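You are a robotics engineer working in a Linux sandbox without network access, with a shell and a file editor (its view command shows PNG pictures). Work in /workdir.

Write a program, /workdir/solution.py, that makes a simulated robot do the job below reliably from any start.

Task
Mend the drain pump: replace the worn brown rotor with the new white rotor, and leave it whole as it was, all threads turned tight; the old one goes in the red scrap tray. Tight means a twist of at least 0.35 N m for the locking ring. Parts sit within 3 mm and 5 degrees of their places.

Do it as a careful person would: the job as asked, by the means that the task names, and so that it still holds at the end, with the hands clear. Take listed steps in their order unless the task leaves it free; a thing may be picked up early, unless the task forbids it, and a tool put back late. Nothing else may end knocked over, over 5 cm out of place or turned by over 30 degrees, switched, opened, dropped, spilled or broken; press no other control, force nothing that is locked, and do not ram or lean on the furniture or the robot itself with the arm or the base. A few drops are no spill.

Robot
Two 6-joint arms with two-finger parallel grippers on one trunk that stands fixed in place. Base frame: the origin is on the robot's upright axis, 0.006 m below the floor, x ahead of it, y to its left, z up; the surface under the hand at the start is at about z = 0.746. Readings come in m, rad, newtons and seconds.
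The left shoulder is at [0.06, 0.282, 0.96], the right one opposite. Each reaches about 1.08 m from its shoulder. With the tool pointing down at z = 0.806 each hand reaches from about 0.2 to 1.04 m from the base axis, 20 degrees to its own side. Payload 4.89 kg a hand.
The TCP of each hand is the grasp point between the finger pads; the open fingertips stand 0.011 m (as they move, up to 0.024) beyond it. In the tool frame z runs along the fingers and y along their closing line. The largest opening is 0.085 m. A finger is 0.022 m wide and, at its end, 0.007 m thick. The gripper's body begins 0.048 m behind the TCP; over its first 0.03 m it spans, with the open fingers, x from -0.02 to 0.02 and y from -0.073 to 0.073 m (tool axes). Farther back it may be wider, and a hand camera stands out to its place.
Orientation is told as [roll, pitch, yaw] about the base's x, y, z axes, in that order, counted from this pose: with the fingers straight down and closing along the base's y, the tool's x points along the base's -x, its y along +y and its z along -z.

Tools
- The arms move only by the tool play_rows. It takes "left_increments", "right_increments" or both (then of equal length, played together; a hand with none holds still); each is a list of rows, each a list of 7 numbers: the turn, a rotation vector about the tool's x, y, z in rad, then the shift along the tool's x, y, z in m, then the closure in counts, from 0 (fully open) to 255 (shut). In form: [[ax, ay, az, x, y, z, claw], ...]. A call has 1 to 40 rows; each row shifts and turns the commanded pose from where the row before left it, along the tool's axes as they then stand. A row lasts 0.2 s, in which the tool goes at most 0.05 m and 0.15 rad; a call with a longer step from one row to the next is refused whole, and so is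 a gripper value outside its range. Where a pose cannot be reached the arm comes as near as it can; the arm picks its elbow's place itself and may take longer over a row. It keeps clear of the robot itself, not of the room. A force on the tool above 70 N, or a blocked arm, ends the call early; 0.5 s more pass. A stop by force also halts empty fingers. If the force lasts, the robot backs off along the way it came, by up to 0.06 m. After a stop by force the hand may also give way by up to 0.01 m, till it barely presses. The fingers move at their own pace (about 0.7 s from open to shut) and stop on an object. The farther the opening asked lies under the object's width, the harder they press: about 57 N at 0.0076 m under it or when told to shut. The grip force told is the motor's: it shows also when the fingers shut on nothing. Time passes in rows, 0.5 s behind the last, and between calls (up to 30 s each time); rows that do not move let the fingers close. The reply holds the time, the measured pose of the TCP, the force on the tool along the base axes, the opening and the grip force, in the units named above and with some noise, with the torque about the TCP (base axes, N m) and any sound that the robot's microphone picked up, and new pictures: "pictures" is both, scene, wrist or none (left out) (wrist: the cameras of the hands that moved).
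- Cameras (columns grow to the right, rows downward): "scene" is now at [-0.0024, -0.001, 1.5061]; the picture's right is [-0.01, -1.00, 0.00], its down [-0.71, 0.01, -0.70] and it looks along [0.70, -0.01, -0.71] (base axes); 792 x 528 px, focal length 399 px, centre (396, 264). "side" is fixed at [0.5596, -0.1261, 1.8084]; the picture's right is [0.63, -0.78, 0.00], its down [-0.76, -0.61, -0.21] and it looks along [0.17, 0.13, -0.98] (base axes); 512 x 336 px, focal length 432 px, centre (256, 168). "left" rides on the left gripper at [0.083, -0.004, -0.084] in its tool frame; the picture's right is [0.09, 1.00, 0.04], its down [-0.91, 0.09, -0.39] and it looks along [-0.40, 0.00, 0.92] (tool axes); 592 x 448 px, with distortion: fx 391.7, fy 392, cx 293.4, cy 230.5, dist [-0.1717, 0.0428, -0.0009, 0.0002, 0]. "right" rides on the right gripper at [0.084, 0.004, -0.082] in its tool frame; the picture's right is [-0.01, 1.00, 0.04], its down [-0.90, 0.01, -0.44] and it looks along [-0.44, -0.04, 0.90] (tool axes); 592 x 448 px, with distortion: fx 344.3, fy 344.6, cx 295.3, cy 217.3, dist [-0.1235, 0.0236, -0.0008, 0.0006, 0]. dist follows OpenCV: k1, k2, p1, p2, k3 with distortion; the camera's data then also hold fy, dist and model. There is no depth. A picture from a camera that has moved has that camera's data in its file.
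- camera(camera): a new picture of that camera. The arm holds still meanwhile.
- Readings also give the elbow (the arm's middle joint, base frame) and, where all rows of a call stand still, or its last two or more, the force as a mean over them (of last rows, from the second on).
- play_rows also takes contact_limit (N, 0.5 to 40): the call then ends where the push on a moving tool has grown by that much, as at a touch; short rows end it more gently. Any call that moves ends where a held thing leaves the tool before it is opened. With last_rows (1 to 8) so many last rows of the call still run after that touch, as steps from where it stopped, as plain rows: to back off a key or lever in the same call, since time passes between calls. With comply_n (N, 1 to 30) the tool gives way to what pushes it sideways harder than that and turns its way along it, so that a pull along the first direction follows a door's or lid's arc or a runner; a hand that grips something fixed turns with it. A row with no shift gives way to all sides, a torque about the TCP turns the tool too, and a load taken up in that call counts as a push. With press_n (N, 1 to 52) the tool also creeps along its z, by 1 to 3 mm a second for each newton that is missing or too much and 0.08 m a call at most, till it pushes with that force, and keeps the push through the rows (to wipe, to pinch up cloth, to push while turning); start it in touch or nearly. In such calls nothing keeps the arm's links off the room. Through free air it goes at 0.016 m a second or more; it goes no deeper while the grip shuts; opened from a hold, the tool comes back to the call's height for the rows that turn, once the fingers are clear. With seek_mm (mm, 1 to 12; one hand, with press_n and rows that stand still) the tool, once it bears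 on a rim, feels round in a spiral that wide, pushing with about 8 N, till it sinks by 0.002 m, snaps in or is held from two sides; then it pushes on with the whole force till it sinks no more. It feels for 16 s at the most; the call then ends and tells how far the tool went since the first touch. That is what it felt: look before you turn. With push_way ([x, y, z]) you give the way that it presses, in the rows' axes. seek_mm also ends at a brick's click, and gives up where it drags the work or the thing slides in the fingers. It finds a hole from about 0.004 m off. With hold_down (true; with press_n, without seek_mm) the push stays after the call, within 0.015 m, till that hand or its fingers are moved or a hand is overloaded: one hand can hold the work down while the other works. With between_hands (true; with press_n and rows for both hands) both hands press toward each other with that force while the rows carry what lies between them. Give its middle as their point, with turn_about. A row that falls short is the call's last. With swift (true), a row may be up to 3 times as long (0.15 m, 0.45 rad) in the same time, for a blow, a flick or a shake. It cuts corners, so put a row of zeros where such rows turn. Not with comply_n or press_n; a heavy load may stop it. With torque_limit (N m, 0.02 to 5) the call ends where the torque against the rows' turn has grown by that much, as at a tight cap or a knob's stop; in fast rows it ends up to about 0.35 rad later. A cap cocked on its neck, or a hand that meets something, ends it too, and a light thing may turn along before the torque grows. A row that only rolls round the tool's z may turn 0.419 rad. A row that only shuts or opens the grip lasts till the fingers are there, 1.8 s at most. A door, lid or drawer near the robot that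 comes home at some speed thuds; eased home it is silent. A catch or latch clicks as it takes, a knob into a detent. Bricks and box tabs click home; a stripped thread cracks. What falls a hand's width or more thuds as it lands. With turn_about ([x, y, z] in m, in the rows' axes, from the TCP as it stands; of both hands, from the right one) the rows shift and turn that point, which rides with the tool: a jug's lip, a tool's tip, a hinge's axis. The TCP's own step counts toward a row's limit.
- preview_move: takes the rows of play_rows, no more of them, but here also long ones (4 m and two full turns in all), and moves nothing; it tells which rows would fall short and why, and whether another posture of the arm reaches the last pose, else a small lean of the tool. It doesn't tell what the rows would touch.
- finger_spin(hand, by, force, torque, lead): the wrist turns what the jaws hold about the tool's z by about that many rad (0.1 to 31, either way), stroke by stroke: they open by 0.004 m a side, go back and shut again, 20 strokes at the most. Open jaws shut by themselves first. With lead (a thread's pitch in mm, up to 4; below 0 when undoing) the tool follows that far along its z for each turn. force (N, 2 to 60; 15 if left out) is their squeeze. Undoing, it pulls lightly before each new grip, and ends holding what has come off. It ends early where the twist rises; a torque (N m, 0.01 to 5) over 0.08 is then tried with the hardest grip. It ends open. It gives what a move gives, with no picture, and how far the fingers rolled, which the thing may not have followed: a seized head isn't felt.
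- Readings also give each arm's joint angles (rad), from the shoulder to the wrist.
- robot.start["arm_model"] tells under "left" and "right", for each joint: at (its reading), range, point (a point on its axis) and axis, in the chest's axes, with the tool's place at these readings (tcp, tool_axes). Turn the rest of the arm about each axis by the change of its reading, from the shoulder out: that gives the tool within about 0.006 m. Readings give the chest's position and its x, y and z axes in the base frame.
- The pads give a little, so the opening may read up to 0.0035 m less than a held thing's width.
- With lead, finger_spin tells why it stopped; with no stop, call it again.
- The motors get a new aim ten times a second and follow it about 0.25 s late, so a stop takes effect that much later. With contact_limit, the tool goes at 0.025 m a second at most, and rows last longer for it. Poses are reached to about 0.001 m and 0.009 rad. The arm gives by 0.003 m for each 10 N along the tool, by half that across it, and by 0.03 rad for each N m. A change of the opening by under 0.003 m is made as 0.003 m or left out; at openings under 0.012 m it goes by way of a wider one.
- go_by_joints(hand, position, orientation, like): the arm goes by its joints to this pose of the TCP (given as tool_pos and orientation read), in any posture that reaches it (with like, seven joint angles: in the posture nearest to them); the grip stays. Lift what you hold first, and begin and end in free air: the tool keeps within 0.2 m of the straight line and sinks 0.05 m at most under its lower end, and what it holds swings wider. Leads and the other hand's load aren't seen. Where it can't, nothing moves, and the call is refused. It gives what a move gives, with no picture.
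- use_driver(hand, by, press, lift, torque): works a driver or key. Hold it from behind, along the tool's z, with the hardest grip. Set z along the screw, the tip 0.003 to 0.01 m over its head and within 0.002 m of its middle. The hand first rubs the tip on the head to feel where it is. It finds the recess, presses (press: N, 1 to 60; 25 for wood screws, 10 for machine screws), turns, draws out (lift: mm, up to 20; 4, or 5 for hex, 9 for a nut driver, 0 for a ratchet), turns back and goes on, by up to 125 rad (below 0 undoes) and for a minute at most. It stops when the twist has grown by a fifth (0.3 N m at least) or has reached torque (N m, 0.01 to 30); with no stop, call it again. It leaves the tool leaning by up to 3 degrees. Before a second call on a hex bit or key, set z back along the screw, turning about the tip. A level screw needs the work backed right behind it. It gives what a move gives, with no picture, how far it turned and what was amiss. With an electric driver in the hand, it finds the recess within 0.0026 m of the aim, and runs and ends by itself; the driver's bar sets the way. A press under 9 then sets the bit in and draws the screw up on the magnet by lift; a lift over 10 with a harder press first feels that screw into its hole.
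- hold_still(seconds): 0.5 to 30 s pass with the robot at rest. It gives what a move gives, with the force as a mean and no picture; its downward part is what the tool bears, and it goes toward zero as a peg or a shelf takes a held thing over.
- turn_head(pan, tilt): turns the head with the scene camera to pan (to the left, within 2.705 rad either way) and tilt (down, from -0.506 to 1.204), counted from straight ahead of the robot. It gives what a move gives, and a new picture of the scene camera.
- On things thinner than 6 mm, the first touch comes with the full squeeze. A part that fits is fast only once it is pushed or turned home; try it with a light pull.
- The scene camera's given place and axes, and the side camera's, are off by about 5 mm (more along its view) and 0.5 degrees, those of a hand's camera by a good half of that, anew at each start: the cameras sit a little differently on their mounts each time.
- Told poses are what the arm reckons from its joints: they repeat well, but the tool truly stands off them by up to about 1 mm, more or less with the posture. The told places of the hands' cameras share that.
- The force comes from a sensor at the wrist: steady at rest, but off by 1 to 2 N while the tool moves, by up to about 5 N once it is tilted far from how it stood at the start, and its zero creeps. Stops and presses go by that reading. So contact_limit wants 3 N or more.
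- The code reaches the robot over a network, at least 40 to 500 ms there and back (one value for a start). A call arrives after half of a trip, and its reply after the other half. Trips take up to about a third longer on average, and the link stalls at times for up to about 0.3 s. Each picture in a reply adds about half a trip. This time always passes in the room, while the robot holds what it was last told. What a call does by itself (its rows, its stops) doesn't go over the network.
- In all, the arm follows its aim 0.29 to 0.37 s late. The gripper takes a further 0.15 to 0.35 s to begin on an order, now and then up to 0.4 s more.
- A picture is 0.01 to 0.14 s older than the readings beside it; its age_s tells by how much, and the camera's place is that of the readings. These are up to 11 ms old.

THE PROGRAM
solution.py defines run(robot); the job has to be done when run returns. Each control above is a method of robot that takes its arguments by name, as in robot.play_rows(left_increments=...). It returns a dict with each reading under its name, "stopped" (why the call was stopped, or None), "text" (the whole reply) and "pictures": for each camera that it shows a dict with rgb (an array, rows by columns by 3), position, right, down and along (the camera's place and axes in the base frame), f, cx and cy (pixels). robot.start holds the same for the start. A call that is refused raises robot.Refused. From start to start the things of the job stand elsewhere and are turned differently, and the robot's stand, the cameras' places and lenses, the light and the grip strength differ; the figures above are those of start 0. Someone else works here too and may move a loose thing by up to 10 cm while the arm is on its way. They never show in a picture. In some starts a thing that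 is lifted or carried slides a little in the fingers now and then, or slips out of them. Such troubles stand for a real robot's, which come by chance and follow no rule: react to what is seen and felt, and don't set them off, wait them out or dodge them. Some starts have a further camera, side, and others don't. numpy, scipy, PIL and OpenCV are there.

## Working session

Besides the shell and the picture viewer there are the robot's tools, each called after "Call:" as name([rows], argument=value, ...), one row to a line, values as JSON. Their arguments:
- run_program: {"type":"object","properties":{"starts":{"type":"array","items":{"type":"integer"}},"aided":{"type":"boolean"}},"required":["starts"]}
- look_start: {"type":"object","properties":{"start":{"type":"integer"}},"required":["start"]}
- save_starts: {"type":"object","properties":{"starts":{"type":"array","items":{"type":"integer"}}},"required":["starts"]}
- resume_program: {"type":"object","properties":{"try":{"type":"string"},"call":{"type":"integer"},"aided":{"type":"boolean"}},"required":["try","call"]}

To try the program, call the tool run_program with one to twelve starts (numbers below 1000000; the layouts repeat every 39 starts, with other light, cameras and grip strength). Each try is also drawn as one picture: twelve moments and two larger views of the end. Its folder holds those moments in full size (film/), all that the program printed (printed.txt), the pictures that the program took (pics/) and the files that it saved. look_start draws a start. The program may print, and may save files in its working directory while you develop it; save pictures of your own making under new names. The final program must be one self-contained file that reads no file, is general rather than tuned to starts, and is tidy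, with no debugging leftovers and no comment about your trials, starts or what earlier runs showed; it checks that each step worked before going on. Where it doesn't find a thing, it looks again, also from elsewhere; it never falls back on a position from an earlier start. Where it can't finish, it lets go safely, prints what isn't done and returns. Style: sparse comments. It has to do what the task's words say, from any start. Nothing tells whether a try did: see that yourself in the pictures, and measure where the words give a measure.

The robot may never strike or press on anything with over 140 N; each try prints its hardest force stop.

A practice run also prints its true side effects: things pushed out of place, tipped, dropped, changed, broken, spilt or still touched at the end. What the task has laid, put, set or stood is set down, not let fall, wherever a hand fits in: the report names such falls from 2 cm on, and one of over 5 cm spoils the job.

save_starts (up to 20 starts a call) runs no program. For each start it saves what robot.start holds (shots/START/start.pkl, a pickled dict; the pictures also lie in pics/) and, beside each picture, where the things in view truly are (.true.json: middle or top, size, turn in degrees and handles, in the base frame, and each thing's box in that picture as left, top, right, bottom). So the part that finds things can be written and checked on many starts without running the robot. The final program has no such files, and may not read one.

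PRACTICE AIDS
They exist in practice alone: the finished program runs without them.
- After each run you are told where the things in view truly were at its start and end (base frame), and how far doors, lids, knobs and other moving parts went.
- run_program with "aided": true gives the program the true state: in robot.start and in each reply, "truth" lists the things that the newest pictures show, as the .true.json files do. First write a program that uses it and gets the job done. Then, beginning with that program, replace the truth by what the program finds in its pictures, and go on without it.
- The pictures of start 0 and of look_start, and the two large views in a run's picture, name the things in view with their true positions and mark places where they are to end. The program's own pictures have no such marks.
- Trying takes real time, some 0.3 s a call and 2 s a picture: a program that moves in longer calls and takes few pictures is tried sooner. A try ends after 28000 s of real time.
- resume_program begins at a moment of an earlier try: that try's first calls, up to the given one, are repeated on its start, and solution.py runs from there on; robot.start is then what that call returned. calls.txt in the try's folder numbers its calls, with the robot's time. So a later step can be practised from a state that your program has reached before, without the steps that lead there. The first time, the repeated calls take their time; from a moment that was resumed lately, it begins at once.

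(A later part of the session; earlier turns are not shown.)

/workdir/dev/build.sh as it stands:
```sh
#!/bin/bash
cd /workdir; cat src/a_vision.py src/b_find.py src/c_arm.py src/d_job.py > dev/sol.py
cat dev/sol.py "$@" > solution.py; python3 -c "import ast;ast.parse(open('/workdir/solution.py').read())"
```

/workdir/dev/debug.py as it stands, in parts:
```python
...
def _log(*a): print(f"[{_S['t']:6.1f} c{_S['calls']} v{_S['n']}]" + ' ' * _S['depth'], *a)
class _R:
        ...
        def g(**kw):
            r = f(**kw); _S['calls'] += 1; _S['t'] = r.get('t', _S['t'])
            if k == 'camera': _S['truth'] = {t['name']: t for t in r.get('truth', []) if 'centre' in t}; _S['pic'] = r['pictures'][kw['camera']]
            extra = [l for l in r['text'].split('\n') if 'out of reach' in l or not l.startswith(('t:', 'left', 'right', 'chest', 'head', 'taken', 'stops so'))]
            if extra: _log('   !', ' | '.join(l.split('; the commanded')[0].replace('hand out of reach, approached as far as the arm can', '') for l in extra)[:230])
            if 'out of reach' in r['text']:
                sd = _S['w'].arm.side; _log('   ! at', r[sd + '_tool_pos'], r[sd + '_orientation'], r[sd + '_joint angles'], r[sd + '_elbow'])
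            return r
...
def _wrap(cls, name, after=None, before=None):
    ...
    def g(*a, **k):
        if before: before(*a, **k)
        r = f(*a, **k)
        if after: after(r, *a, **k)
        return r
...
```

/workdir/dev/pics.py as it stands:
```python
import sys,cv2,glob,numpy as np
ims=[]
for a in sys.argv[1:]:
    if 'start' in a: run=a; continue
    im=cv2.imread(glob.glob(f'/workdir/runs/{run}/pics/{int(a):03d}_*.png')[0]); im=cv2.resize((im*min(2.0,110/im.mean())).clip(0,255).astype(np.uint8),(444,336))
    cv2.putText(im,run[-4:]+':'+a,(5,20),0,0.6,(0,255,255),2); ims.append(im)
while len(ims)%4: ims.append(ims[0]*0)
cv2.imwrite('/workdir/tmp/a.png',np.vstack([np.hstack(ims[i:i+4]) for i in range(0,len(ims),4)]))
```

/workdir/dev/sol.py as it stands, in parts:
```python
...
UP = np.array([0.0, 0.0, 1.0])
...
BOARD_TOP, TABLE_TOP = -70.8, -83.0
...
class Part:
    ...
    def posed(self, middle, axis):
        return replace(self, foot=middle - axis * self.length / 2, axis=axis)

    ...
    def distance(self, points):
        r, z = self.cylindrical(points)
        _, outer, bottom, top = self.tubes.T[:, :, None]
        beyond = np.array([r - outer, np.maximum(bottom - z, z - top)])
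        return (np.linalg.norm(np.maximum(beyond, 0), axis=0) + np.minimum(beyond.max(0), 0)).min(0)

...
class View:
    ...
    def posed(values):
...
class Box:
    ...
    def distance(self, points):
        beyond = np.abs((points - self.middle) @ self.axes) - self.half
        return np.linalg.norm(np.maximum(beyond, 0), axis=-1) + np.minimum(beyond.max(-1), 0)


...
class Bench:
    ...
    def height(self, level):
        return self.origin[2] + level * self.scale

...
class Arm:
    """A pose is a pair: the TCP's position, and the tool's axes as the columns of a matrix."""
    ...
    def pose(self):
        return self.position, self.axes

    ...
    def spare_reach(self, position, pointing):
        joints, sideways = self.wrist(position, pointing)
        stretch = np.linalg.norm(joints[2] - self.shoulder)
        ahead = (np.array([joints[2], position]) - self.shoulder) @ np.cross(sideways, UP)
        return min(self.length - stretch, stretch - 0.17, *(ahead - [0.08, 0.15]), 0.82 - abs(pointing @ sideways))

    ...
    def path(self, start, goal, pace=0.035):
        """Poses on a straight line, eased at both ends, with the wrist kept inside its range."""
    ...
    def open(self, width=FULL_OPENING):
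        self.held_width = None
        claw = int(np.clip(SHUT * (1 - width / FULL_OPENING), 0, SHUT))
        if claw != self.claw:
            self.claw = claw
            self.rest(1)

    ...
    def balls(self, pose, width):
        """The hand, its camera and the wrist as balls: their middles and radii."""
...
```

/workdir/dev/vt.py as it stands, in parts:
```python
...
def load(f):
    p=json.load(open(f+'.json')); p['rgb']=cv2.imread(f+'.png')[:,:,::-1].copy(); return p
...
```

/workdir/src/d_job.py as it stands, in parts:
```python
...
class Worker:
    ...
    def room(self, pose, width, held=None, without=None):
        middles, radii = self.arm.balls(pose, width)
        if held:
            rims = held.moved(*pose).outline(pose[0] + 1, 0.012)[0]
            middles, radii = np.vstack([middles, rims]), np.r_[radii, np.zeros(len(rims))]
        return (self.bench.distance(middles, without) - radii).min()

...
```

View /workdir/runs/043_start3913/film.png

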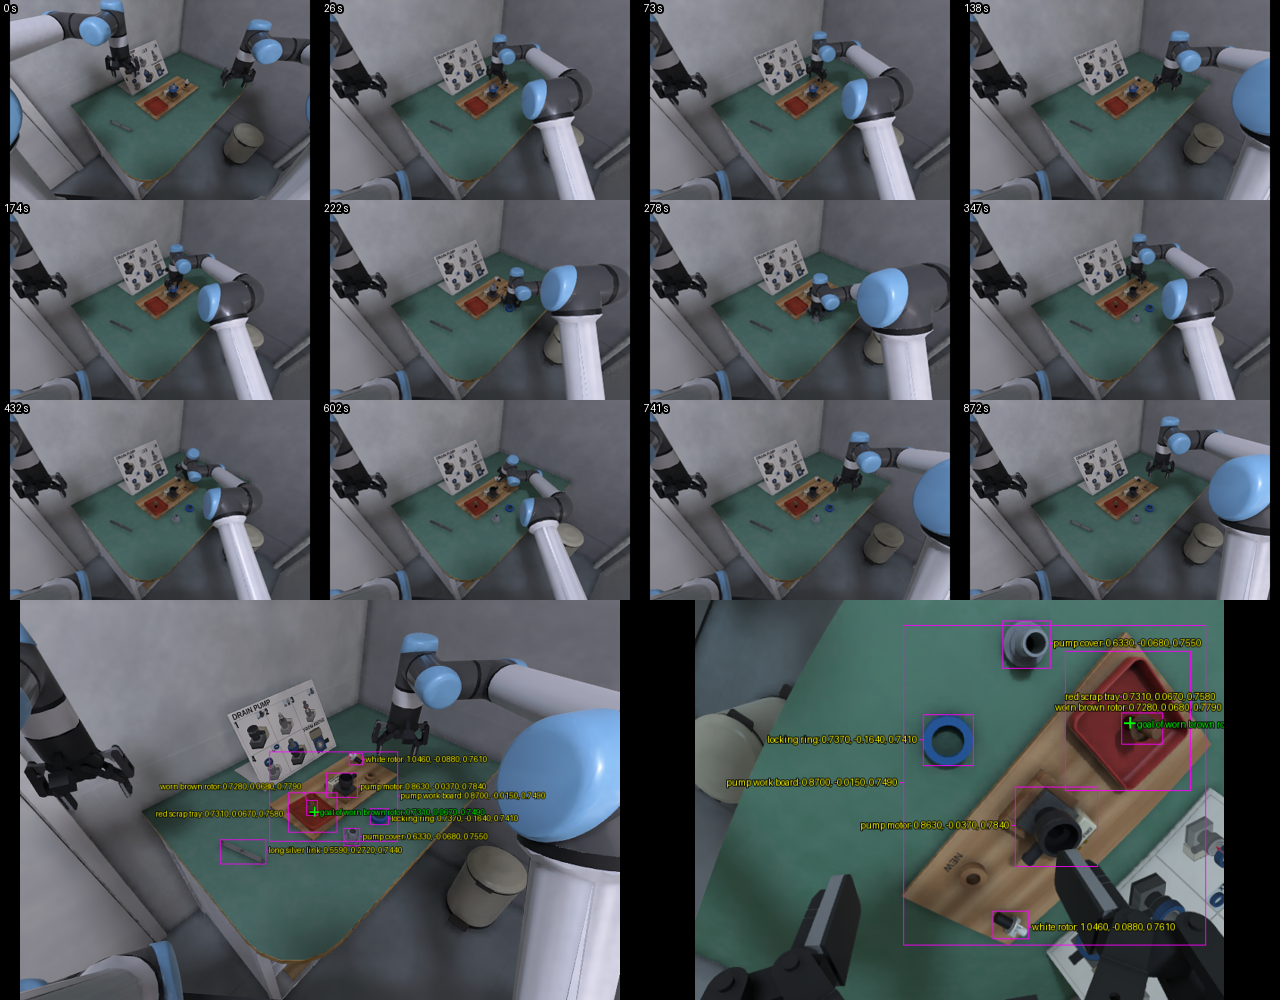

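```bash
cd /workdir && ls runs/043_start3913 runs/043_start3913/pics | head -150 | tr '\n' ' '; echo; sed -n 135,215p runs/043_start3913/calls.txt | cut -c1-220
```

```text
runs/043_start3913: calls.txt film film.png pics printed.txt solution.py  runs/043_start3913/pics: 000_left.json 000_left.png 000_right.json 000_right.png 000_scene.json 000_scene.png 000_side.json 000_side.png 004_right.json 004_right.png 006_right.json 006_right.png 009_right.json 009_right.png 012_right.json 012_right.png 014_right.json 014_right.png 017_right.json 017_right.png 020_right.json 020_right.png 022_right.json 022_right.png 025_right.json 025_right.png 027_right.json 027_right.png 030_right.json 030_right.png 032_right.json 032_right.png 035_right.json 035_right.png 037_right.json 037_right.png 040_right.json 040_right.png 042_right.json 042_right.png 045_right.json 045_right.png 047_right.json 047_right.png 050_right.json 050_right.png 053_right.json 053_right.png 055_right.json 055_right.png 058_right.json 058_right.png 060_right.json 060_right.png 063_right.json 063_right.png 067_right.json 067_right.png 070_right.json 070_right.png 101_right.json 101_right.png 103_right.json 103_right.png 114_right.json 114_right.png 116_right.json 116_right.png 118_right.json 118_right.png 121_right.json 121_right.png 123_right.json 123_right.png 125_right.json 125_right.png 128_right.json 128_right.png 132_right.json 132_right.png 134_right.json 134_right.png 143_right.json 143_right.png 145_right.json 145_right.png 148_right.json 148_right.png 150_right.json 150_right.png 152_right.json 152_right.png 154_right.json 154_right.png 159_right.json 159_right.png 162_right.json 162_right.png 164_right.json 164_right.png 166_right.json 166_right.png 167_right.json 167_right.png 169_right.json 169_right.png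 177_right.json 177_right.png 180_right.json 180_right.png 182_right.json 182_right.png 185_right.json 185_right.png 187_right.json 187_right.png 189_right.json 189_right.png 191_right.json 191_right.png 193_right.json 193_right.png 196_right.json 196_right.png 203_right.json 203_right.png 205_right.json 205_right.png 209_right.json 209_right.png 211_right.json 211_right.png 213_right.json 213_right.png 215_right.json 215_right.png 223_right.json 223_right.png 225_right.json 225_right.png 229_right.json 
135 318.0 s play_rows
136 318.2 s camera
137 319.7 s play_rows
138 319.9 s camera
139 320.2 s camera
140 321.7 s play_rows
141 321.9 s camera
142 323.4 s play_rows
143 326.1 s play_rows
144 328.4 s play_rows
145 329.8 s play_rows
146 331.6 s play_rows
147 333.6 s play_rows
148 333.7 s camera
149 335.5 s play_rows
150 338.7 s play_rows
151 338.8 s camera
152 342.7 s play_rows
153 342.9 s camera
154 347.3 s play_rows
155 347.4 s camera
156 351.3 s play_rows
157 351.5 s camera
158 355.8 s play_rows
159 356.0 s camera
160 359.9 s play_rows
161 360.1 s camera
162 364.4 s play_rows
163 364.5 s camera
164 368.8 s play_rows
165 368.9 s camera
166 370.6 s play_rows
167 371.8 s play_rows
168 374.6 s play_rows
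169 375.6 s play_rows
170 377.4 s play_rows
171 382.1 s play_rows
172 382.3 s camera
173 386.2 s play_rows
174 386.4 s camera
175 388.3 s play_rows
176 392.5 s play_rows
177 392.7 s camera
178 396.5 s play_rows
179 396.7 s camera
180 400.9 s play_rows
181 401.1 s camera
182 407.9 s play_rows
183 408.1 s camera
184 410.1 s play_rows
185 411.3 s play_rows
186 414.1 s play_rows
187 415.1 s play_rows
188 416.9 s play_rows
189 421.7 s play_rows
190 421.8 s camera
191 425.7 s play_rows
192 425.9 s camera
193 427.8 s play_rows
194 432.0 s play_rows
195 432.1 s camera
196 436.0 s play_rows
197 436.2 s camera
198 440.4 s play_rows
199 440.6 s camera
200 445.0 s play_rows
201 445.2 s camera
202 447.3 s play_rows
203 448.4 s play_rows
204 451.2 s play_rows
205 453.0 s play_rows
206 457.8 s play_rows
207 458.0 s camera
208 461.9 s play_rows
209 462.0 s camera
210 463.9 s play_rows
211 468.1 s play_rows
212 468.3 s camera
213 472.1 s play_rows
214 472.3 s camera
215 476.5 s play_rows
```

```bash
cd /workdir && cp solution.py tmp/solution_043.py && cat dev/debug.py && cat dev/mkresume.py dev/res.py && python3 dev/pics.py 043_start3913 189 191 193 196 203 205 209 211 213 215 223 225
```

```text
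# ---- debug harness (not part of the final program)
import pickle as _pk, time as _tm
np.set_printoptions(suppress=True, linewidth=200, precision=4)
_S = dict(t=0, truth={}, n=0, calls=0, depth=0)
_TN = {'ring': 'locking ring', 'cover': 'pump cover', 'old rotor': 'worn brown rotor', 'new rotor': 'white rotor'}
def _log(*a): print(f"[{_S['t']:6.1f} c{_S['calls']} v{_S['n']}]" + ' ' * _S['depth'], *a)
class _R:
    def __init__(s, r): s._r = r; s.start = r.start; s.Refused = r.Refused
    def __getattr__(s, k):
        f = getattr(s._r, k)
        def g(**kw):
            r = f(**kw); _S['calls'] += 1; _S['t'] = r.get('t', _S['t'])
            if k == 'camera': _S['truth'] = {t['name']: t for t in r.get('truth', []) if 'centre' in t}; _S['pic'] = r['pictures'][kw['camera']]
            extra = [l for l in r['text'].split('\n') if 'out of reach' in l or not l.startswith(('t:', 'left', 'right', 'chest', 'head', 'taken', 'stops so'))]
            if extra: _log('   !', ' | '.join(l.split('; the commanded')[0].replace('hand out of reach, approached as far as the arm can', '') for l in extra)[:230])
            if 'out of reach' in r['text']:
                sd = _S['w'].arm.side; _log('   ! at', r[sd + '_tool_pos'], r[sd + '_orientation'], r[sd + '_joint angles'], r[sd + '_elbow'])
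            return r
        return g
def _cmp(p):
    t = _S['truth'].get(_TN[p.name])
    s = f"{p.name} mid {p.middle} tilt {np.degrees(p.tilt):.1f}"
    if t: s += f"  ERR {((p.middle - t['centre']) * 1000).round(1)} truetilt {t['tilt']} yaw {t['yaw']}"
    return s
def _wrap(cls, name, after=None, before=None):
    f = getattr(cls, name) if cls else globals()[name]
    def g(*a, **k):
        if before: before(*a, **k)
        r = f(*a, **k)
        if after: after(r, *a, **k)
        return r
    if cls: setattr(cls, name, g)
    else: globals()[name] = g
def _pic(v, arm):
    _S['n'] += 1
    w = _S.get('w')
    st = w and dict(origin=w.bench.origin, scale=w.bench.scale, axes=w.bench.axes, tints=dict(w.palette.tints), tray=w.bench.tray and (w.bench.tray.middle, w.bench.tray.axes, w.bench.tray.half),
                    parts={n: (p.foot, p.axis) for n, p in w.bench.parts.items()}, held=w.held and (w.held.name, w.held.foot, w.held.axis))
    import inspect
    who = [f.function for f in inspect.stack(0)[1:12] if f.function not in ('g', '<lambda>')]
    pic = dict(_S['pic']); pic['rgb'] = cv2.imencode('.png', np.asarray(pic['rgb']))[1]
    _pk.dump(dict(pic=pic, hand=(*arm.pose, arm.width), mount=arm.mount, cast=arm.cast, truth=_S['truth'], state=st, who=who, call=_S['calls']), open(f"v{_S['n']:03d}.pkl", 'wb'))
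_wrap(Arm, 'picture', _pic)
_wrap(Worker, '__init__', lambda r, s, *a: (_S.update(w=s), _log('arm', s.arm.side, 'rough', s.bench.origin)))
_wrap(None, 'match_score', lambda r, *a: _S.setdefault('sc', []).append(round(float(r), 2)))
def _sc():
    s = _S.pop('sc', []); return f"best {max(s, default=0)} of {len(s)} first {s[:2]}"
_wrap(Repair, 'survey', lambda r, s: _log('survey', _cmp(s.bench.parts['cover']), '|', _cmp(s.bench.parts['ring']), 'k', round(s.bench.scale * 1000, 4), 'mount', (s.arm.mount * 1000).round(1), 'yaw', np.degrees(turn_vector(s.bench.axes)[2]).round(1), {k: v.round(2) for k, v in s.palette.tints.items()}))
_wrap(Worker, 'examine', lambda r, s, n, *a: _log('examine', _cmp(r) if r else n + ' NONE', _sc()))
_wrap(Worker, 'check_hold', lambda r, s: _log('hold', _cmp(s.held.moved(*s.arm.pose)), 'in hand', (s.held.foot * 1000).round(1), np.degrees(s.held.axis[:2]).round(1), _sc()))
_wrap(Worker, 'take', lambda r, s, p, g: _log('took', p.name, 'slant', round(np.degrees(g.slant)), 'tilt', round(np.degrees(angle_between(g.pose[1][:, 2], -UP))), 'roll', round(s.arm.roll(*g.pose), 2), 'w', s.arm.width, round(g.width, 4), 'in hand', (s.held.foot * 1000).round(1), 'F', s.arm.force))
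_wrap(Worker, 'let_go', None, lambda s: _log('let go', s.held.name, s.held.moved(*s.arm.pose).foot, 'F', s.arm.force))
_wrap(Worker, 'free_spot', lambda r, s: _log('spot', r, 'local', (r - s.bench.origin) @ s.bench.axes))
_wrap(Worker, 'locate_tray', lambda r, s: _log('tray', s.bench.tray.middle, s.bench.tray.half * 2, _S['truth'].get('red scrap tray', {}).get('centre')))
_wrap(Arm, 'feel', lambda r, s, *a: _log('feel', r, (a[0] * 1000).round(1)[2], s.position, 'F', s.force))
_wrap(Arm, 'tap_in', lambda r, s, h: _log('tap_in', r, round((s.position[2] - h) * 1000, 1), 'calls', _S['calls'] - _S['c0']), lambda s, h: _S.update(c0=_S['calls']))
_wrap(Bench, 'centre_on', None, lambda s, p: _log('centre', p.name, ((p.foot - s.origin) * 1000).round(1)))
_wrap(Arm, 'spin', lambda r, s, a, *b, **k: _log('spin', round(a, 2), 'roll', round(s.roll(*s.pose), 3), s.position, 'F', s.force, 'T', s.torque, s.width))
_wrap(Arm, 'rest', lambda r, s, n=3: n == 1 and s.held_width and _log('  T', s.torque))
_wrap(Repair, 'felt_twist', lambda r, s, *a: _log('twist', round(r, 2)))
_wrap(Repair, 'attempt', None, lambda s, t, *a: _log('==', t, 'cpu', round(_tm.process_time(), 1)))
class _Abort(Exception): pass
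def _hitch(*a):
    _S['h'] = _S.get('h', 0) + 1
    if _S['h'] > _MAXH: raise _Abort
_wrap(Worker, 'recover', None, _hitch)
def _budget(*a):
    if _S['n'] > _MAXV: raise _Abort
_wrap(Arm, 'picture', None, _budget)
_MAXH, _MAXV = 4, 130
_run = run
def run(robot):
    try: _run(_R(robot))
    except _Abort: print('ABORT')
    finally: print(' ' * 2600)
import sys,pickle,base64
run,n,step=sys.argv[1],int(sys.argv[2]),int(sys.argv[3])
d=pickle.load(open(f'/workdir/runs/{run}/v{n:03d}.pkl','rb'))
side='left' if 'arm left' in open(f'/workdir/runs/{run}/printed.txt').read() else 'right'
blob=base64.b64encode(pickle.dumps((d['state'],d['mount'],d['cast']))).decode()
open('/workdir/dev/res.py','w').write(f'''
import base64
def _restore(robot):
    st, mount, cast = _pk.loads(base64.b64decode("{blob}"))
    arm = Arm(robot, "{side}"); arm.mount, arm.cast = mount, cast
    arm.claw = int(np.clip(SHUT * (1 - arm.width / FULL_OPENING), 0, SHUT))
    b = Bench.__new__(Bench); b.origin, b.scale, b.axes, b.tray = st['origin'], st['scale'], st['axes'], None
    b.parts = {{n: Part(n, *p, st['scale']) for n, p in st['parts'].items()}}
    if st.get('tray'): b.tray = Box(*st['tray'])
    r = Repair(arm, b); r.palette.tints = st['tints']
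    if st['held']: r.held = Part(*st['held'], st['scale']); arm.claw, arm.held_width = SHUT, arm.width
    return r
def _run(robot):
    r = _restore(robot)
    for title, step in r.steps()[{step}:{sys.argv[4] if len(sys.argv)>4 else ''}]:
        if not r.attempt(title, step):
            print("Not done", title); return
    print("Done")
''')
print('call',d['call'],d['who'][:5],list(d['state']['parts']))

import base64
def _restore(robot):
    st, mount, cast = _pk.loads(base64.b64decode("gASVoAUAAAAAAAB9lCiMBm9yaWdpbpSMFm51bXB5Ll9jb3JlLm11bHRpYXJyYXmUjAxfcmVjb25zdHJ1Y3SUk5SMBW51bXB5lIwHbmRhcnJheZSTlEsAhZRDAWKUh5RSlChLAUsDhZRoBYwFZHR5cGWUk5SMAmY4lImIh5RSlChLA4wBPJROTk5K/////0r/////SwB0lGKJQxg5RTAbWMHqPzu4KcxnQcS/Cv3sl/Nr6j+UdJRijAVzY2FsZZRoAowGc2NhbGFylJOUaA6MAmY4lImIh5RSlChLA2gSTk5OSv////9K/////0sAdJRiQwimkcOxZBtPP5SGlFKUjARheGVzlGgEaAdLAIWUaAmHlFKUKEsBSwNLA4aUaBGJQ0hVmDd3LQzbP2fXLTB5AO0/AAAAAAAAAABn1y0weQDtv1WYN3ctDNs/AAAAAAAAAAAAAAAAAAAAAAAAAAAAAAAAAAAAAAAA8D+UdJRijAV0aW50c5R9lCiMBWNvdmVylGgEaAdLAIWUaAmHlFKUKEsBSwOFlGgOjAJmNJSJiIeUUpQoSwNoEk5OTkr/////Sv////9LAHSUYolDDMVQC72yBv09koKIQJR0lGKMBHdvb2SUaARoB0sAhZRoCYeUUpQoSwFLA4WUaDCJQwzuk2M+UIJdvnKslECUdJRijAV0YWJsZZRoBGgHSwCFlGgJh5RSlChLAUsDhZRoMIlDDGvOor4eT/C8S8GJQJR0lGKMCW5ldyByb3RvcpRoBGgHSwCFlGgJh5RSlChLAUsDhZRoEYlDGCCF61F9b3C/MzMzcwnUsj/NzMwMH90SQJR0lGJ1jAR0cmF5lGgEaAdLAIWUaAmHlFKUKEsBSwOFlGgRiUMY35nJDabx6D9gJWpPwtaXvx6TzagLuOg/lHSUYmgEaAdLAIWUaAmHlFKUKEsBSwNLA4aUaBGJQ0gA3kQrLg7dv20sPR0gg+y/AAAAAAAAAABtLD0dIIPsPwDeRCsuDt2/AAAAAAAAAAAAAAAAAAAAAAAAAAAAAAAAAAAAAAAA8D+UdJRiaARoB0sAhZRoCYeUUpQoSwFLA4WUaBGJQxjJdr6fGi+tP/T91HjpJrE/eekmMQisjD+UdJRih5SMBXBhcnRzlH2UKGhCaARoB0sAhZRoCYeUUpQoSwFLA4WUaBGJQxigW719DtnrP2FtMS/g+ta/Z+Wh3dNI6D+UdJRiaARoB0sAhZRoCYeUUpQoSwFLA4WUaBGJQxgAAAAAAAAAAAAAAAAAAAAAAAAAAAAA8D+UdJRihpSMBHJpbmeUaARoB0sAhZRoCYeUUpQoSwFLA4WUaBGJQxgZ9wy3+D3mPzCMACn28My/uSvshL/k5z+UdJRiaARoB0sAhZRoCYeUUpQoSwFLA4WUaBGJQxgAAAAAAAAAAAAAAAAAAAAAAAAAAAAA8D+UdJRihpRoKWgEaAdLAIWUaAmHlFKUKEsBSwOFlGgRiUMYixV5sQbV7j+gRTXVEGXDv3jZRAAKEek/lHSUYmgEaAdLAIWUaAmHlFKUKEsBSwOFlGgRiUMYlSFd2Lyl7D/kvr4re77Uv6dwznHukdO/lHSUYoaUjAlvbGQgcm90b3KUaARoB0sAhZRoCYeUUpQoSwFLA4WUaBGJQxgEKh3YQTzqP5dpiJhx67a/G837If6N6D+UdJRiaARoB0sAhZRoCYeUUpQoSwFLA4WUaBGJQxh9uiaJfujnP938mVSQxeM/AYaM9e5czz+UdJRihpR1jARoZWxklE51aARoB0sAhZRoCYeUUpQoSwFLBoWUaBGJQzDU/3ArY4tov8N0dMY4RWW/MgWgVMFicD9+xRkNIvtFv1R9yB3wg2s/7eyG7p6IaD+UdJRiaARoB0sAhZRoCYeUUpQoSwFL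AoWUaDCJQwjsPtU8C0etvJR0lGKHlC4="))
    arm = Arm(robot, "right"); arm.mount, arm.cast = mount, cast
    arm.claw = int(np.clip(SHUT * (1 - arm.width / FULL_OPENING), 0, SHUT))
    b = Bench.__new__(Bench); b.origin, b.scale, b.axes, b.tray = st['origin'], st['scale'], st['axes'], None
    b.parts = {n: Part(n, *p, st['scale']) for n, p in st['parts'].items()}
    if st.get('tray'): b.tray = Box(*st['tray'])
    r = Repair(arm, b); r.palette.tints = st['tints']
    if st['held']: r.held = Part(*st['held'], st['scale']); arm.claw, arm.held_width = SHUT, arm.width
    return r
def _run(robot):
    r = _restore(robot)
    for title, step in r.steps()[4:]:
        if not r.attempt(title, step):
            print("Not done", title); return
    print("Done")
```

View /workdir/tmp/a.png

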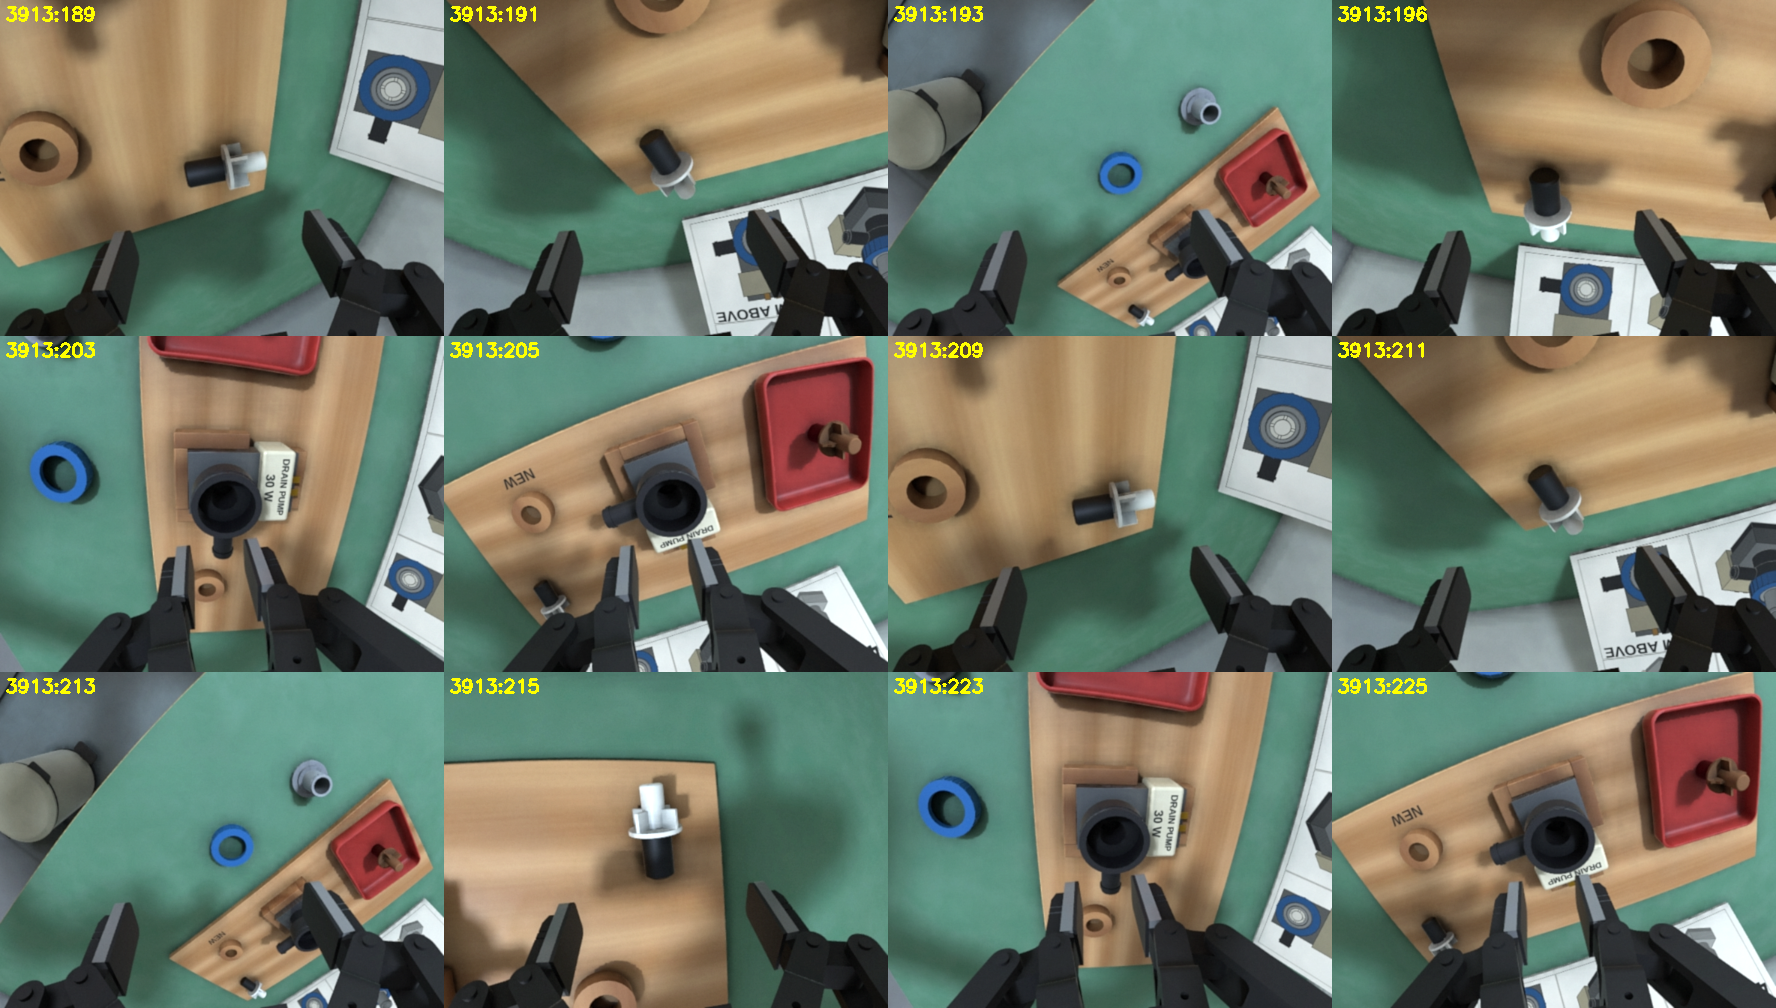

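```bash
cd /workdir && cat > dev/extra.py <<'EOF'

_wrap(Arm, 'slide', lambda r, s, sh, *a, **k: r and _log('slide stop', r, 'shift', sh, 'at', s.position, 'F', s.force, 'T', s.torque, 'w', s.width, 'spare', s.spare_reach(s.position, s.axes[:, 2])))
def _tk(s, p, g):
    m, rr = s.arm.balls(g.pose, g.opening)
    _log('take', p.name, 'pose', g.pose[0], 'z', g.pose[1][:, 2], 'y', g.pose[1][:, 1], 'opening', g.opening, 'room', s.room(g.pose, g.opening, without=p.name), 'lowest ball', (m[:, 2] - rr).min(), 'board', s.bench.height(BOARD_TOP), 'part lowest', p.lowest)
_wrap(Worker, 'take', None, _tk)
EOF
dev/build.sh dev/debug.py dev/extra.py
```

```text
(no output)
```

Call:
run_program(starts=[3913], aided=true)

```text
start 3913: the program ran to its end; ended at 597 s after 313 calls; force stops 0; side effects: none; picture: runs/044_start3913/film.png
truly, at the start (base frame, m): white rotor middle [0.986, -0.158, 0.775], turned -96.0 degrees; pump cover middle [0.843, -0.046, 0.839], turned -41.0 degrees; locking ring middle [0.843, -0.046, 0.823], turned -41.0 degrees; red scrap tray top [0.731, 0.067, 0.749], turned 134.0 degrees; long silver link middle [0.559, 0.272, 0.744], turned -113.0 degrees; red scrap tray middle [0.731, 0.067, 0.758], turned 134.0 degrees
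truly, at the end (base frame, m): white rotor middle [0.844, -0.044, 0.805], turned -98.0 degrees; pump cover middle [0.843, -0.044, 0.839], turned -39.0 degrees; locking ring middle [0.843, -0.045, 0.823], turned -75.0 degrees; worn brown rotor middle [0.729, 0.068, 0.779], turned -41.0 degrees; red scrap tray top [0.732, 0.067, 0.749], turned 134.0 degrees; pump motor middle [0.864, -0.038, 0.784], turned -42.0 degrees; pump work board middle [0.87, -0.014, 0.749], turned -41.0 degrees; red scrap tray middle [0.732, 0.067, 0.758], turned 134.0 degrees; long silver link middle [0.559, 0.272, 0.744], turned -113.0 degrees
```

```bash
cd /workdir && grep -n "new rotor\|slide stop" runs/044_start3913/printed.txt | cut -c1-330 | head -30; sed -n 1,50p runs/043_start3913/calls.txt | awk '{printf "%s:%s:%s ", $1,$2,substr($4,1,1)}'; echo;  sed -n 1,50p runs/044_start3913/calls.txt | awk '{printf "%s:%s:%s ", $1,$2,substr($4,1,1)}'; python3 dev/pics.py 043_start3913 4 20 22 25 27 30 32 35 37 40 42 45 47 50 53 55
```

```text
3:[  35.9 c15 v7] survey cover mid [ 0.8429 -0.0452  0.8387] tilt 0.0  ERR [-0.1  0.8 -0.3] truetilt 0 yaw -41.0 | ring mid [ 0.8429 -0.0451  0.8226] tilt 0.0  ERR [-0.1  0.9 -0.4] truetilt 0 yaw -41.0 k 1.0182 mount [ 4.3 -2.6 -7.1 -6.5 -1.6  6.8] yaw -42.0 {'cover': array([-0.02,  0.1 ,  4.35], dtype=float32), 'wood': array([ 
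4:[  35.9 c15 v7] == find the new rotor cpu 2.3
5:[  46.9 c21 v10] examine new rotor mid [ 0.9865 -0.1571  0.7742] tilt 0.0  ERR [ 0.5  0.9 -0.8] truetilt 0 yaw -96.0 best 0.74 of 9 first [0.0, 0.0]
30:[ 142.4 c63 v17] slide stop stopped in row 9 (right hand): the force on the tool changed by as much as was asked; the commanded pose now lies on the row's line, as far along as the tool got shift [-0.    -0.    -0.026] at [ 0.7319 -0.1594  0.7539] F [ 0.  -0.5  0.7] T [0.08 0.03 0.  ] w 0.058 spare 0.20869988294985897
44:[ 201.0 c93 v26] slide stop stopped in row 7 (right hand): the force on the tool changed by as much as was asked; the commanded pose now lies on the row's line, as far along as the tool got shift [-0.    -0.    -0.026] at [ 0.6285 -0.0627  0.7764] F [-0.3 -0.4  0.4] T [ 0.07 -0.05  0.  ] w 0.0248 spare 0.2525590981712805
60:[ 251.8 c125 v38] slide stop stopped in row 8 (right hand): the force on the tool changed by as much as was asked; the commanded pose now lies on the row's line, as far along as the tool got shift [-0.    -0.    -0.026] at [0.7286 0.0685 0.8213] F [ 0.  -0.1 -0.5] T [ 0.01 -0.03  0.  ] w 0.0144 spare 0.09324535651196364
65:[ 265.9 c134 v41] == put in the new rotor cpu 9.0
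67:[ 283.1 c142 v45] examine new rotor mid [ 0.9867 -0.1571  0.7745] tilt 0.8  ERR [ 0.7  0.9 -0.5] truetilt 0 yaw -96.0 best 0.78 of 2 first [0.78, 0.75]
68:[ 283.1 c142 v45] take new rotor pose [ 0.9825 -0.1596  0.8193] z [ 0.2499  0.1452 -0.9573] y [-0.5     0.866   0.0009] opening 0.03825491718341605 room 0.030072965930209788 lowest ball 0.7941538649507701 board 0.7439592564614943 part lowest 0.7453272685094565
69:[ 291.5 c148 v47] took new rotor slant 16 tilt 17 roll -0.4 w 0.0144 0.0143 in hand [16.3  0.2 72.1] F [ 0.25 -0.08  0.56]
70:[ 293.7 c150 v48] hold new rotor mid [ 0.987  -0.1571  0.8046] tilt 1.0  ERR [ 1.  -0.1 -0.4] truetilt 0 yaw -96.0 in hand [16.1  0.2 72.7] [-15.8   0.1] best 0.85 of 11 first [0.42, 0.73]
71:[ 298.5 c152 v49] hold new rotor mid [ 0.8426 -0.0447  0.8656] tilt 1.8  ERR [-0.4  0.3 -0.4] truetilt 1 yaw -96.0 in hand [17.5  0.2 71.5] [-17.3   0.1] best 0.56 of 11 first [0.44, 0.53]
75:[ 311.3 c157 v49] let go new rotor [ 0.843  -0.0449  0.7766] F [ 0.59 -0.06  1.24]
76:[ 323.9 c164 v51] examine new rotor mid [ 0.8434 -0.0447  0.8054] tilt 0.0  ERR [0.4 0.3 0.4] truetilt 0 yaw -97.0 best 0.75 of 2 first [0.75, 0.75]
86:[ 356.7 c182 v57] slide stop stopped in row 7 (right hand): the force on the tool changed by as much as was asked; the commanded pose now lies on the row's line, as far along as the tool got shift [-0.     -0.     -0.0102] at [ 0.8434 -0.0441  0.8663] F [ 0.2 -0.5 -0.6] T [0.07 0.03 0.  ] w 0.0248 spare 0.04258206187034952
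105:[ 433.4 c222 v72] slide stop stopped in row 10 (right hand): the force on the tool changed by as much as was asked; the commanded pose now lies on the row's line, as far along as the tool got shift [-0.    -0.    -0.017] at [ 0.844  -0.0439  0.8441] F [ 0.4 -0.2  0. ] T [0.02 0.03 0.02] w 0.0592 spare 0.04484157790299026
174:Done: the new rotor is in, the ring is tight (0.78 N m), the worn rotor is in the tray.
1:4.9:p 2:8.1:p 3:8.2:c 4:11.6:p 5:11.7:c 6:15.6:p 7:15.8:c 8:20.7:p 9:20.9:c 10:25.6:p 11:25.8:c 12:29.9:p 13:30.1:c 14:36.2:p 15:36.4:c 16:39.5:p 17:39.7:c 18:43.2:p 19:43.3:c 20:47.2:p 21:47.4:c 22:58.6:p 23:58.8:c 24:61.7:p 25:61.9:c 26:73.3:p 27:73.4:c 28:77.3:p 29:77.5:c 30:88.4:p 31:88.6:c 32:92.4:p 33:92.6:c 34:103.7:p 35:103.9:c 36:107.8:p 37:108.0:c 38:113.7:p 39:113.9:c 40:122.8:p 41:122.9:c 42:126.8:p 43:127.0:c 44:130.9:p 45:131.1:c 46:135.0:p 47:135.2:c 48:138.4:p 49:138.5:c 50:140.0:p 
1:4.6:p 2:7.8:p 3:8.0:c 4:11.3:p 5:11.5:c 6:15.4:p 7:15.6:c 8:20.5:p 9:20.6:c 10:25.4:p 11:25.5:c 12:29.6:p 13:29.8:c 14:35.9:p 15:36.1:c 16:39.2:p 17:39.4:c 18:42.8:p 19:43.0:c 20:46.9:p 21:47.1:c 22:51.4:p 23:51.6:c 24:55.4:p 25:55.6:c 26:58.8:p 27:59.0:c 28:60.4:p 29:67.6:p 30:67.8:c 31:69.1:p 32:71.9:p 33:72.0:c 34:74.5:p 35:76.3:p 36:79.2:p 37:80.2:p 38:81.2:p 39:82.1:p 40:83.1:p 41:84.9:p 42:89.2:p 43:90.6:p 44:94.3:p 45:96.7:p 46:101.3:p 47:102.7:p 48:106.4:p 49:108.6:p 50:113.2:p 
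```

View /workdir/tmp/a.png

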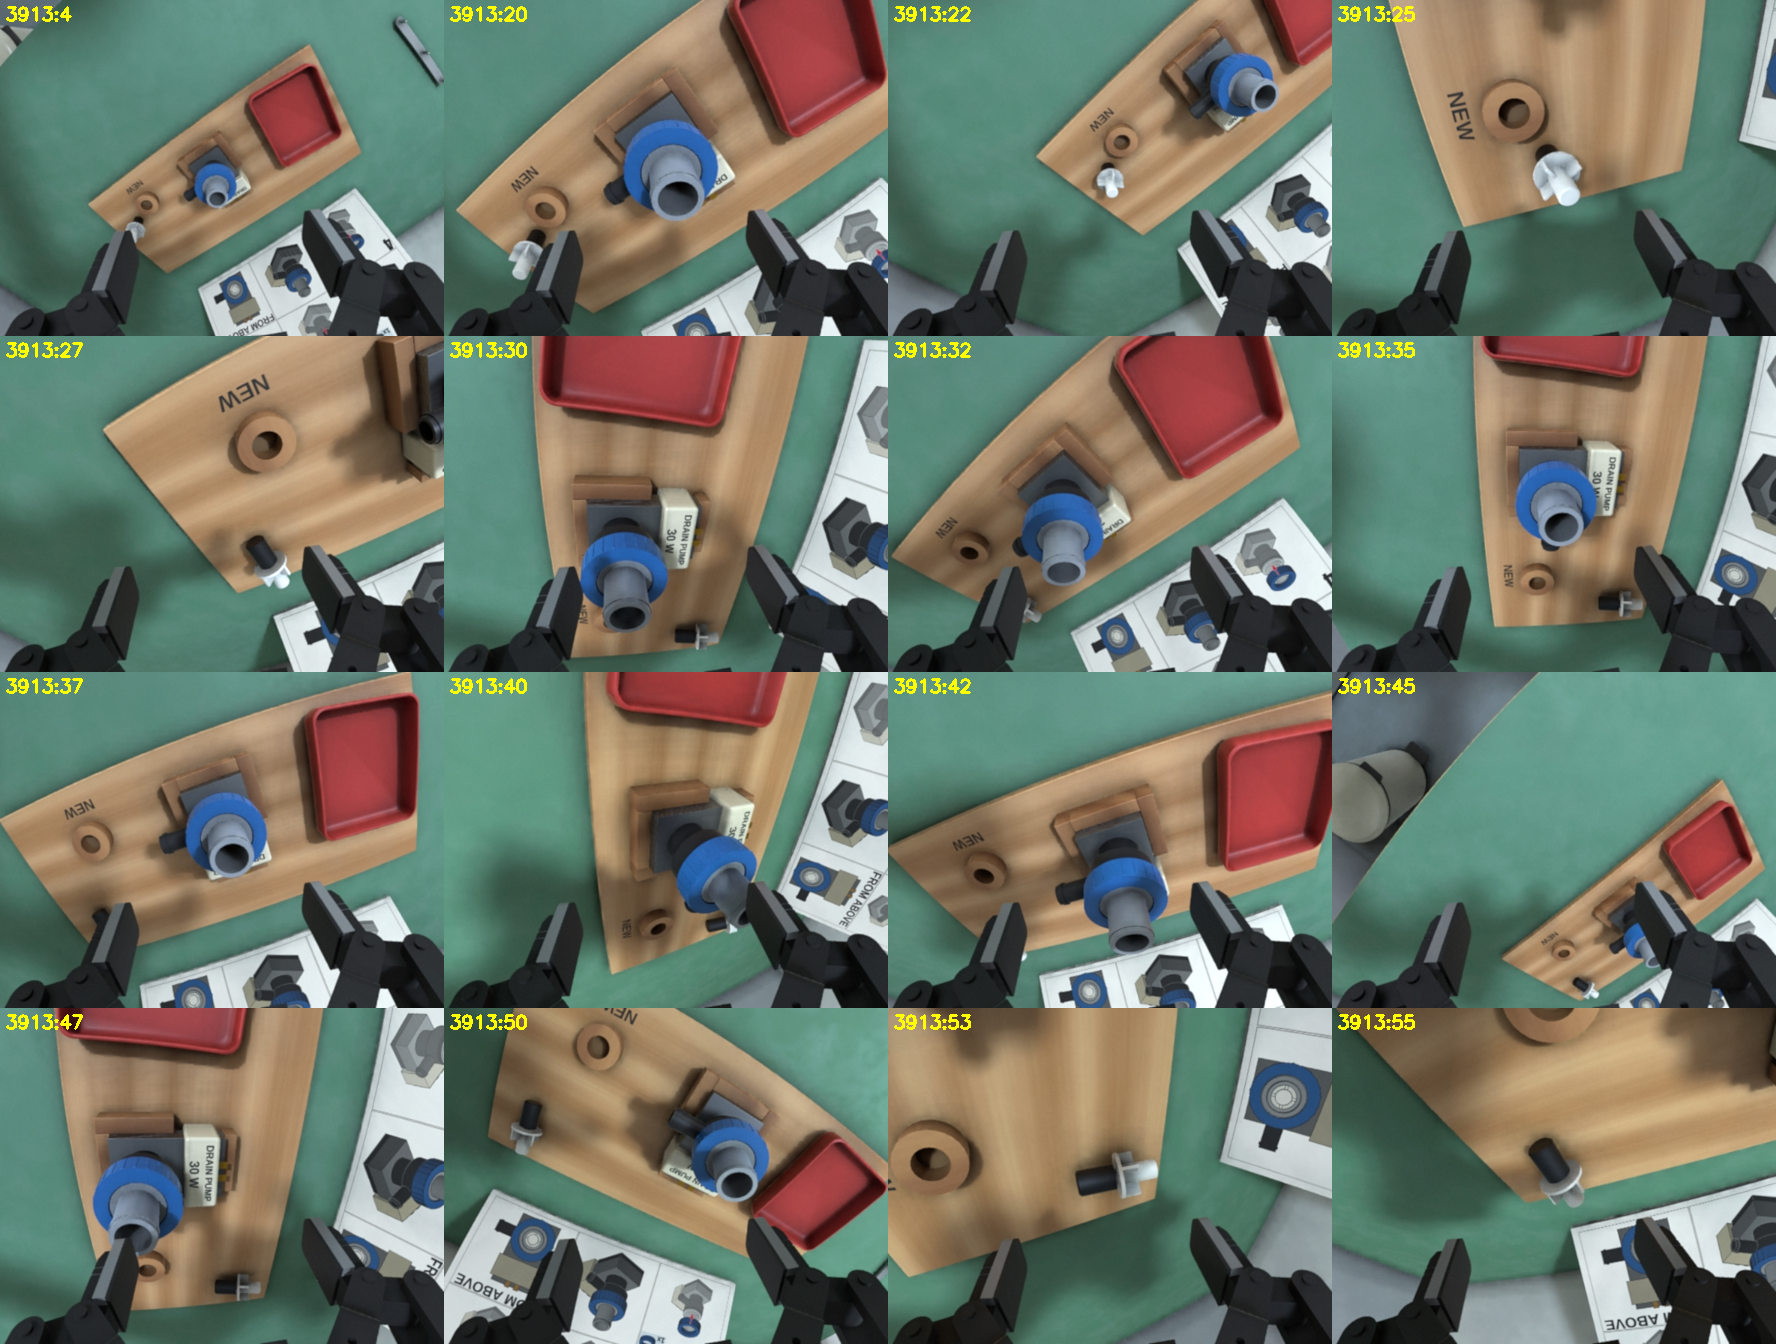

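```bash
cd /workdir/dev && ls | tr '\n' ' ' | cut -c1-900; echo; cat py; cat > t_clear.py <<'EOF'
import pickle, json, numpy as np
from sol import *
np.set_printoptions(suppress=True, precision=4)
for n in (25, 27):
    j = json.load(open(f'/workdir/runs/043_start3913/pics/{n:03d}_right.json')); print('043', n, j['position'], j['along'])
V = [pickle.load(open(f'/workdir/runs/044_start3913/v{n:03d}.pkl', 'rb')) for n in (9, 10)]
for v in V: print('044', v['pic']['position'], v['pic']['along'], 'tcp', v['hand'][0])
import glob
st = pickle.load(open(sorted(glob.glob('/workdir/shots/*/start.pkl'))[0], 'rb'))
class R: start = st
arm = Arm(R, 'right')
rot = Part('new rotor', np.zeros(3), UP, 0.001018).posed(np.array([0.986, -0.158, 0.775]), UP)
poses = arm.path(V[0]['hand'][:2], V[1]['hand'][:2], 0.04)
print([round(float((rot.distance(arm.balls(p, 0.085)[0]) - arm.balls(p, 0.085)[1]).min()), 3) for p in poses])
EOF
./py t_clear.py; ./py mkresume.py 044_start3913 41 5 6; sed -n 148,160p ../runs/043_start3913/calls.txt | tr '\n' ';'; cd ..; dev/build.sh dev/debug.py dev/extra.py dev/res.py
```

```text
brief.sh build.sh debug.py digest.sh e1.py e2.py e3.py e4.py e5.py e6.py e7.py e8.py e_last.py extra.py h0.py h1.py inject.py lib0.py mkresume.py mont.py pics.py py res.py shape.py short.sh sol.py story.sh sub.py t1.py t2.py t20.py t21.py t22.py t23.py t24.py t25.py t26.py t27.py t28.py t29.py t3.py t30.py t31.py t4.py t5.py t6.py t7.py t8.py t9.py vt.py 

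#!/bin/bash
PYTHONPATH=/workdir/dev:$PYTHONPATH exec python3 "$@"
043 25 [0.8949, -0.1179, 0.9178] [0.5277, -0.1984, -0.826]
043 27 [0.8936, -0.2058, 0.9134] [0.5235, 0.2879, -0.802]
044 [ 0.8962 -0.1172  0.9169] [ 0.5273 -0.204  -0.8249] tcp [ 0.9687 -0.17    0.8456]
044 [ 0.8924 -0.2059  0.9131] [ 0.5304  0.2871 -0.7977] tcp [ 0.9803 -0.1697  0.8494]
[0.042, 0.042, 0.043, 0.043, 0.043, 0.044, 0.044, 0.044, 0.044, 0.044, 0.044, 0.044, 0.044, 0.044]
call 134 ['look', 'close_views', 'match', 'examine', 'locate'] ['new rotor', 'ring', 'cover', 'old rotor']
148 333.7 s camera;149 335.5 s play_rows;150 338.7 s play_rows;151 338.8 s camera;152 342.7 s play_rows;153 342.9 s camera;154 347.3 s play_rows;155 347.4 s camera;156 351.3 s play_rows;157 351.5 s camera;158 355.8 s play_rows;159 356.0 s camera;160 359.9 s play_rows;
```

```bash
cd /workdir && tail -12 solution.py | cut -c1-160; ls runs | tail -3
```

```text
    b = Bench.__new__(Bench); b.origin, b.scale, b.axes, b.tray = st['origin'], st['scale'], st['axes'], None
    b.parts = {n: Part(n, *p, st['scale']) for n, p in st['parts'].items()}
    if st.get('tray'): b.tray = Box(*st['tray'])
    r = Repair(arm, b); r.palette.tints = st['tints']
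    if st['held']: r.held = Part(*st['held'], st['scale']); arm.claw, arm.held_width = SHUT, arm.width
    return r
def _run(robot):
    r = _restore(robot)
    for title, step in r.steps()[5:6]:
        if not r.attempt(title, step):
            print("Not done", title); return
    print("Done")
043_start3922
043_start3923
044_start3913
```

Call:
resume_program(try="043_start3913", call=151, aided=true)

```text
start 3913: the program ran to its end; ended at 528 s after 87 calls; force stops 0; side effects: pump board is still touched; picture: runs/045_start3913/film.png
truly, at the start (base frame, m): white rotor middle [0.986, -0.158, 0.775], turned -96.0 degrees; pump cover middle [0.843, -0.046, 0.839], turned -41.0 degrees; locking ring middle [0.843, -0.046, 0.823], turned -41.0 degrees; red scrap tray top [0.731, 0.067, 0.749], turned 134.0 degrees; long silver link middle [0.559, 0.272, 0.744], turned -113.0 degrees; red scrap tray middle [0.731, 0.067, 0.758], turned 134.0 degrees
truly, at the end (base frame, m): white rotor middle [1.046, -0.088, 0.761], turned -54.0 degrees; pump cover middle [0.633, -0.068, 0.755], turned -40.0 degrees; locking ring middle [0.737, -0.164, 0.741], turned 149.0 degrees; worn brown rotor middle [0.728, 0.068, 0.778], turned -40.0 degrees; red scrap tray top [0.731, 0.067, 0.749], turned 134.0 degrees; pump work board middle [0.87, -0.015, 0.749], turned -41.0 degrees; pump motor middle [0.863, -0.037, 0.784], turned -41.0 degrees; drain pump leaflet middle [1.067, 0.199, 0.865], turned -39.0 degrees; red scrap tray middle [0.731, 0.067, 0.757], turned 134.0 degrees; long silver link middle [0.559, 0.272, 0.744], turned -113.0 degrees
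```

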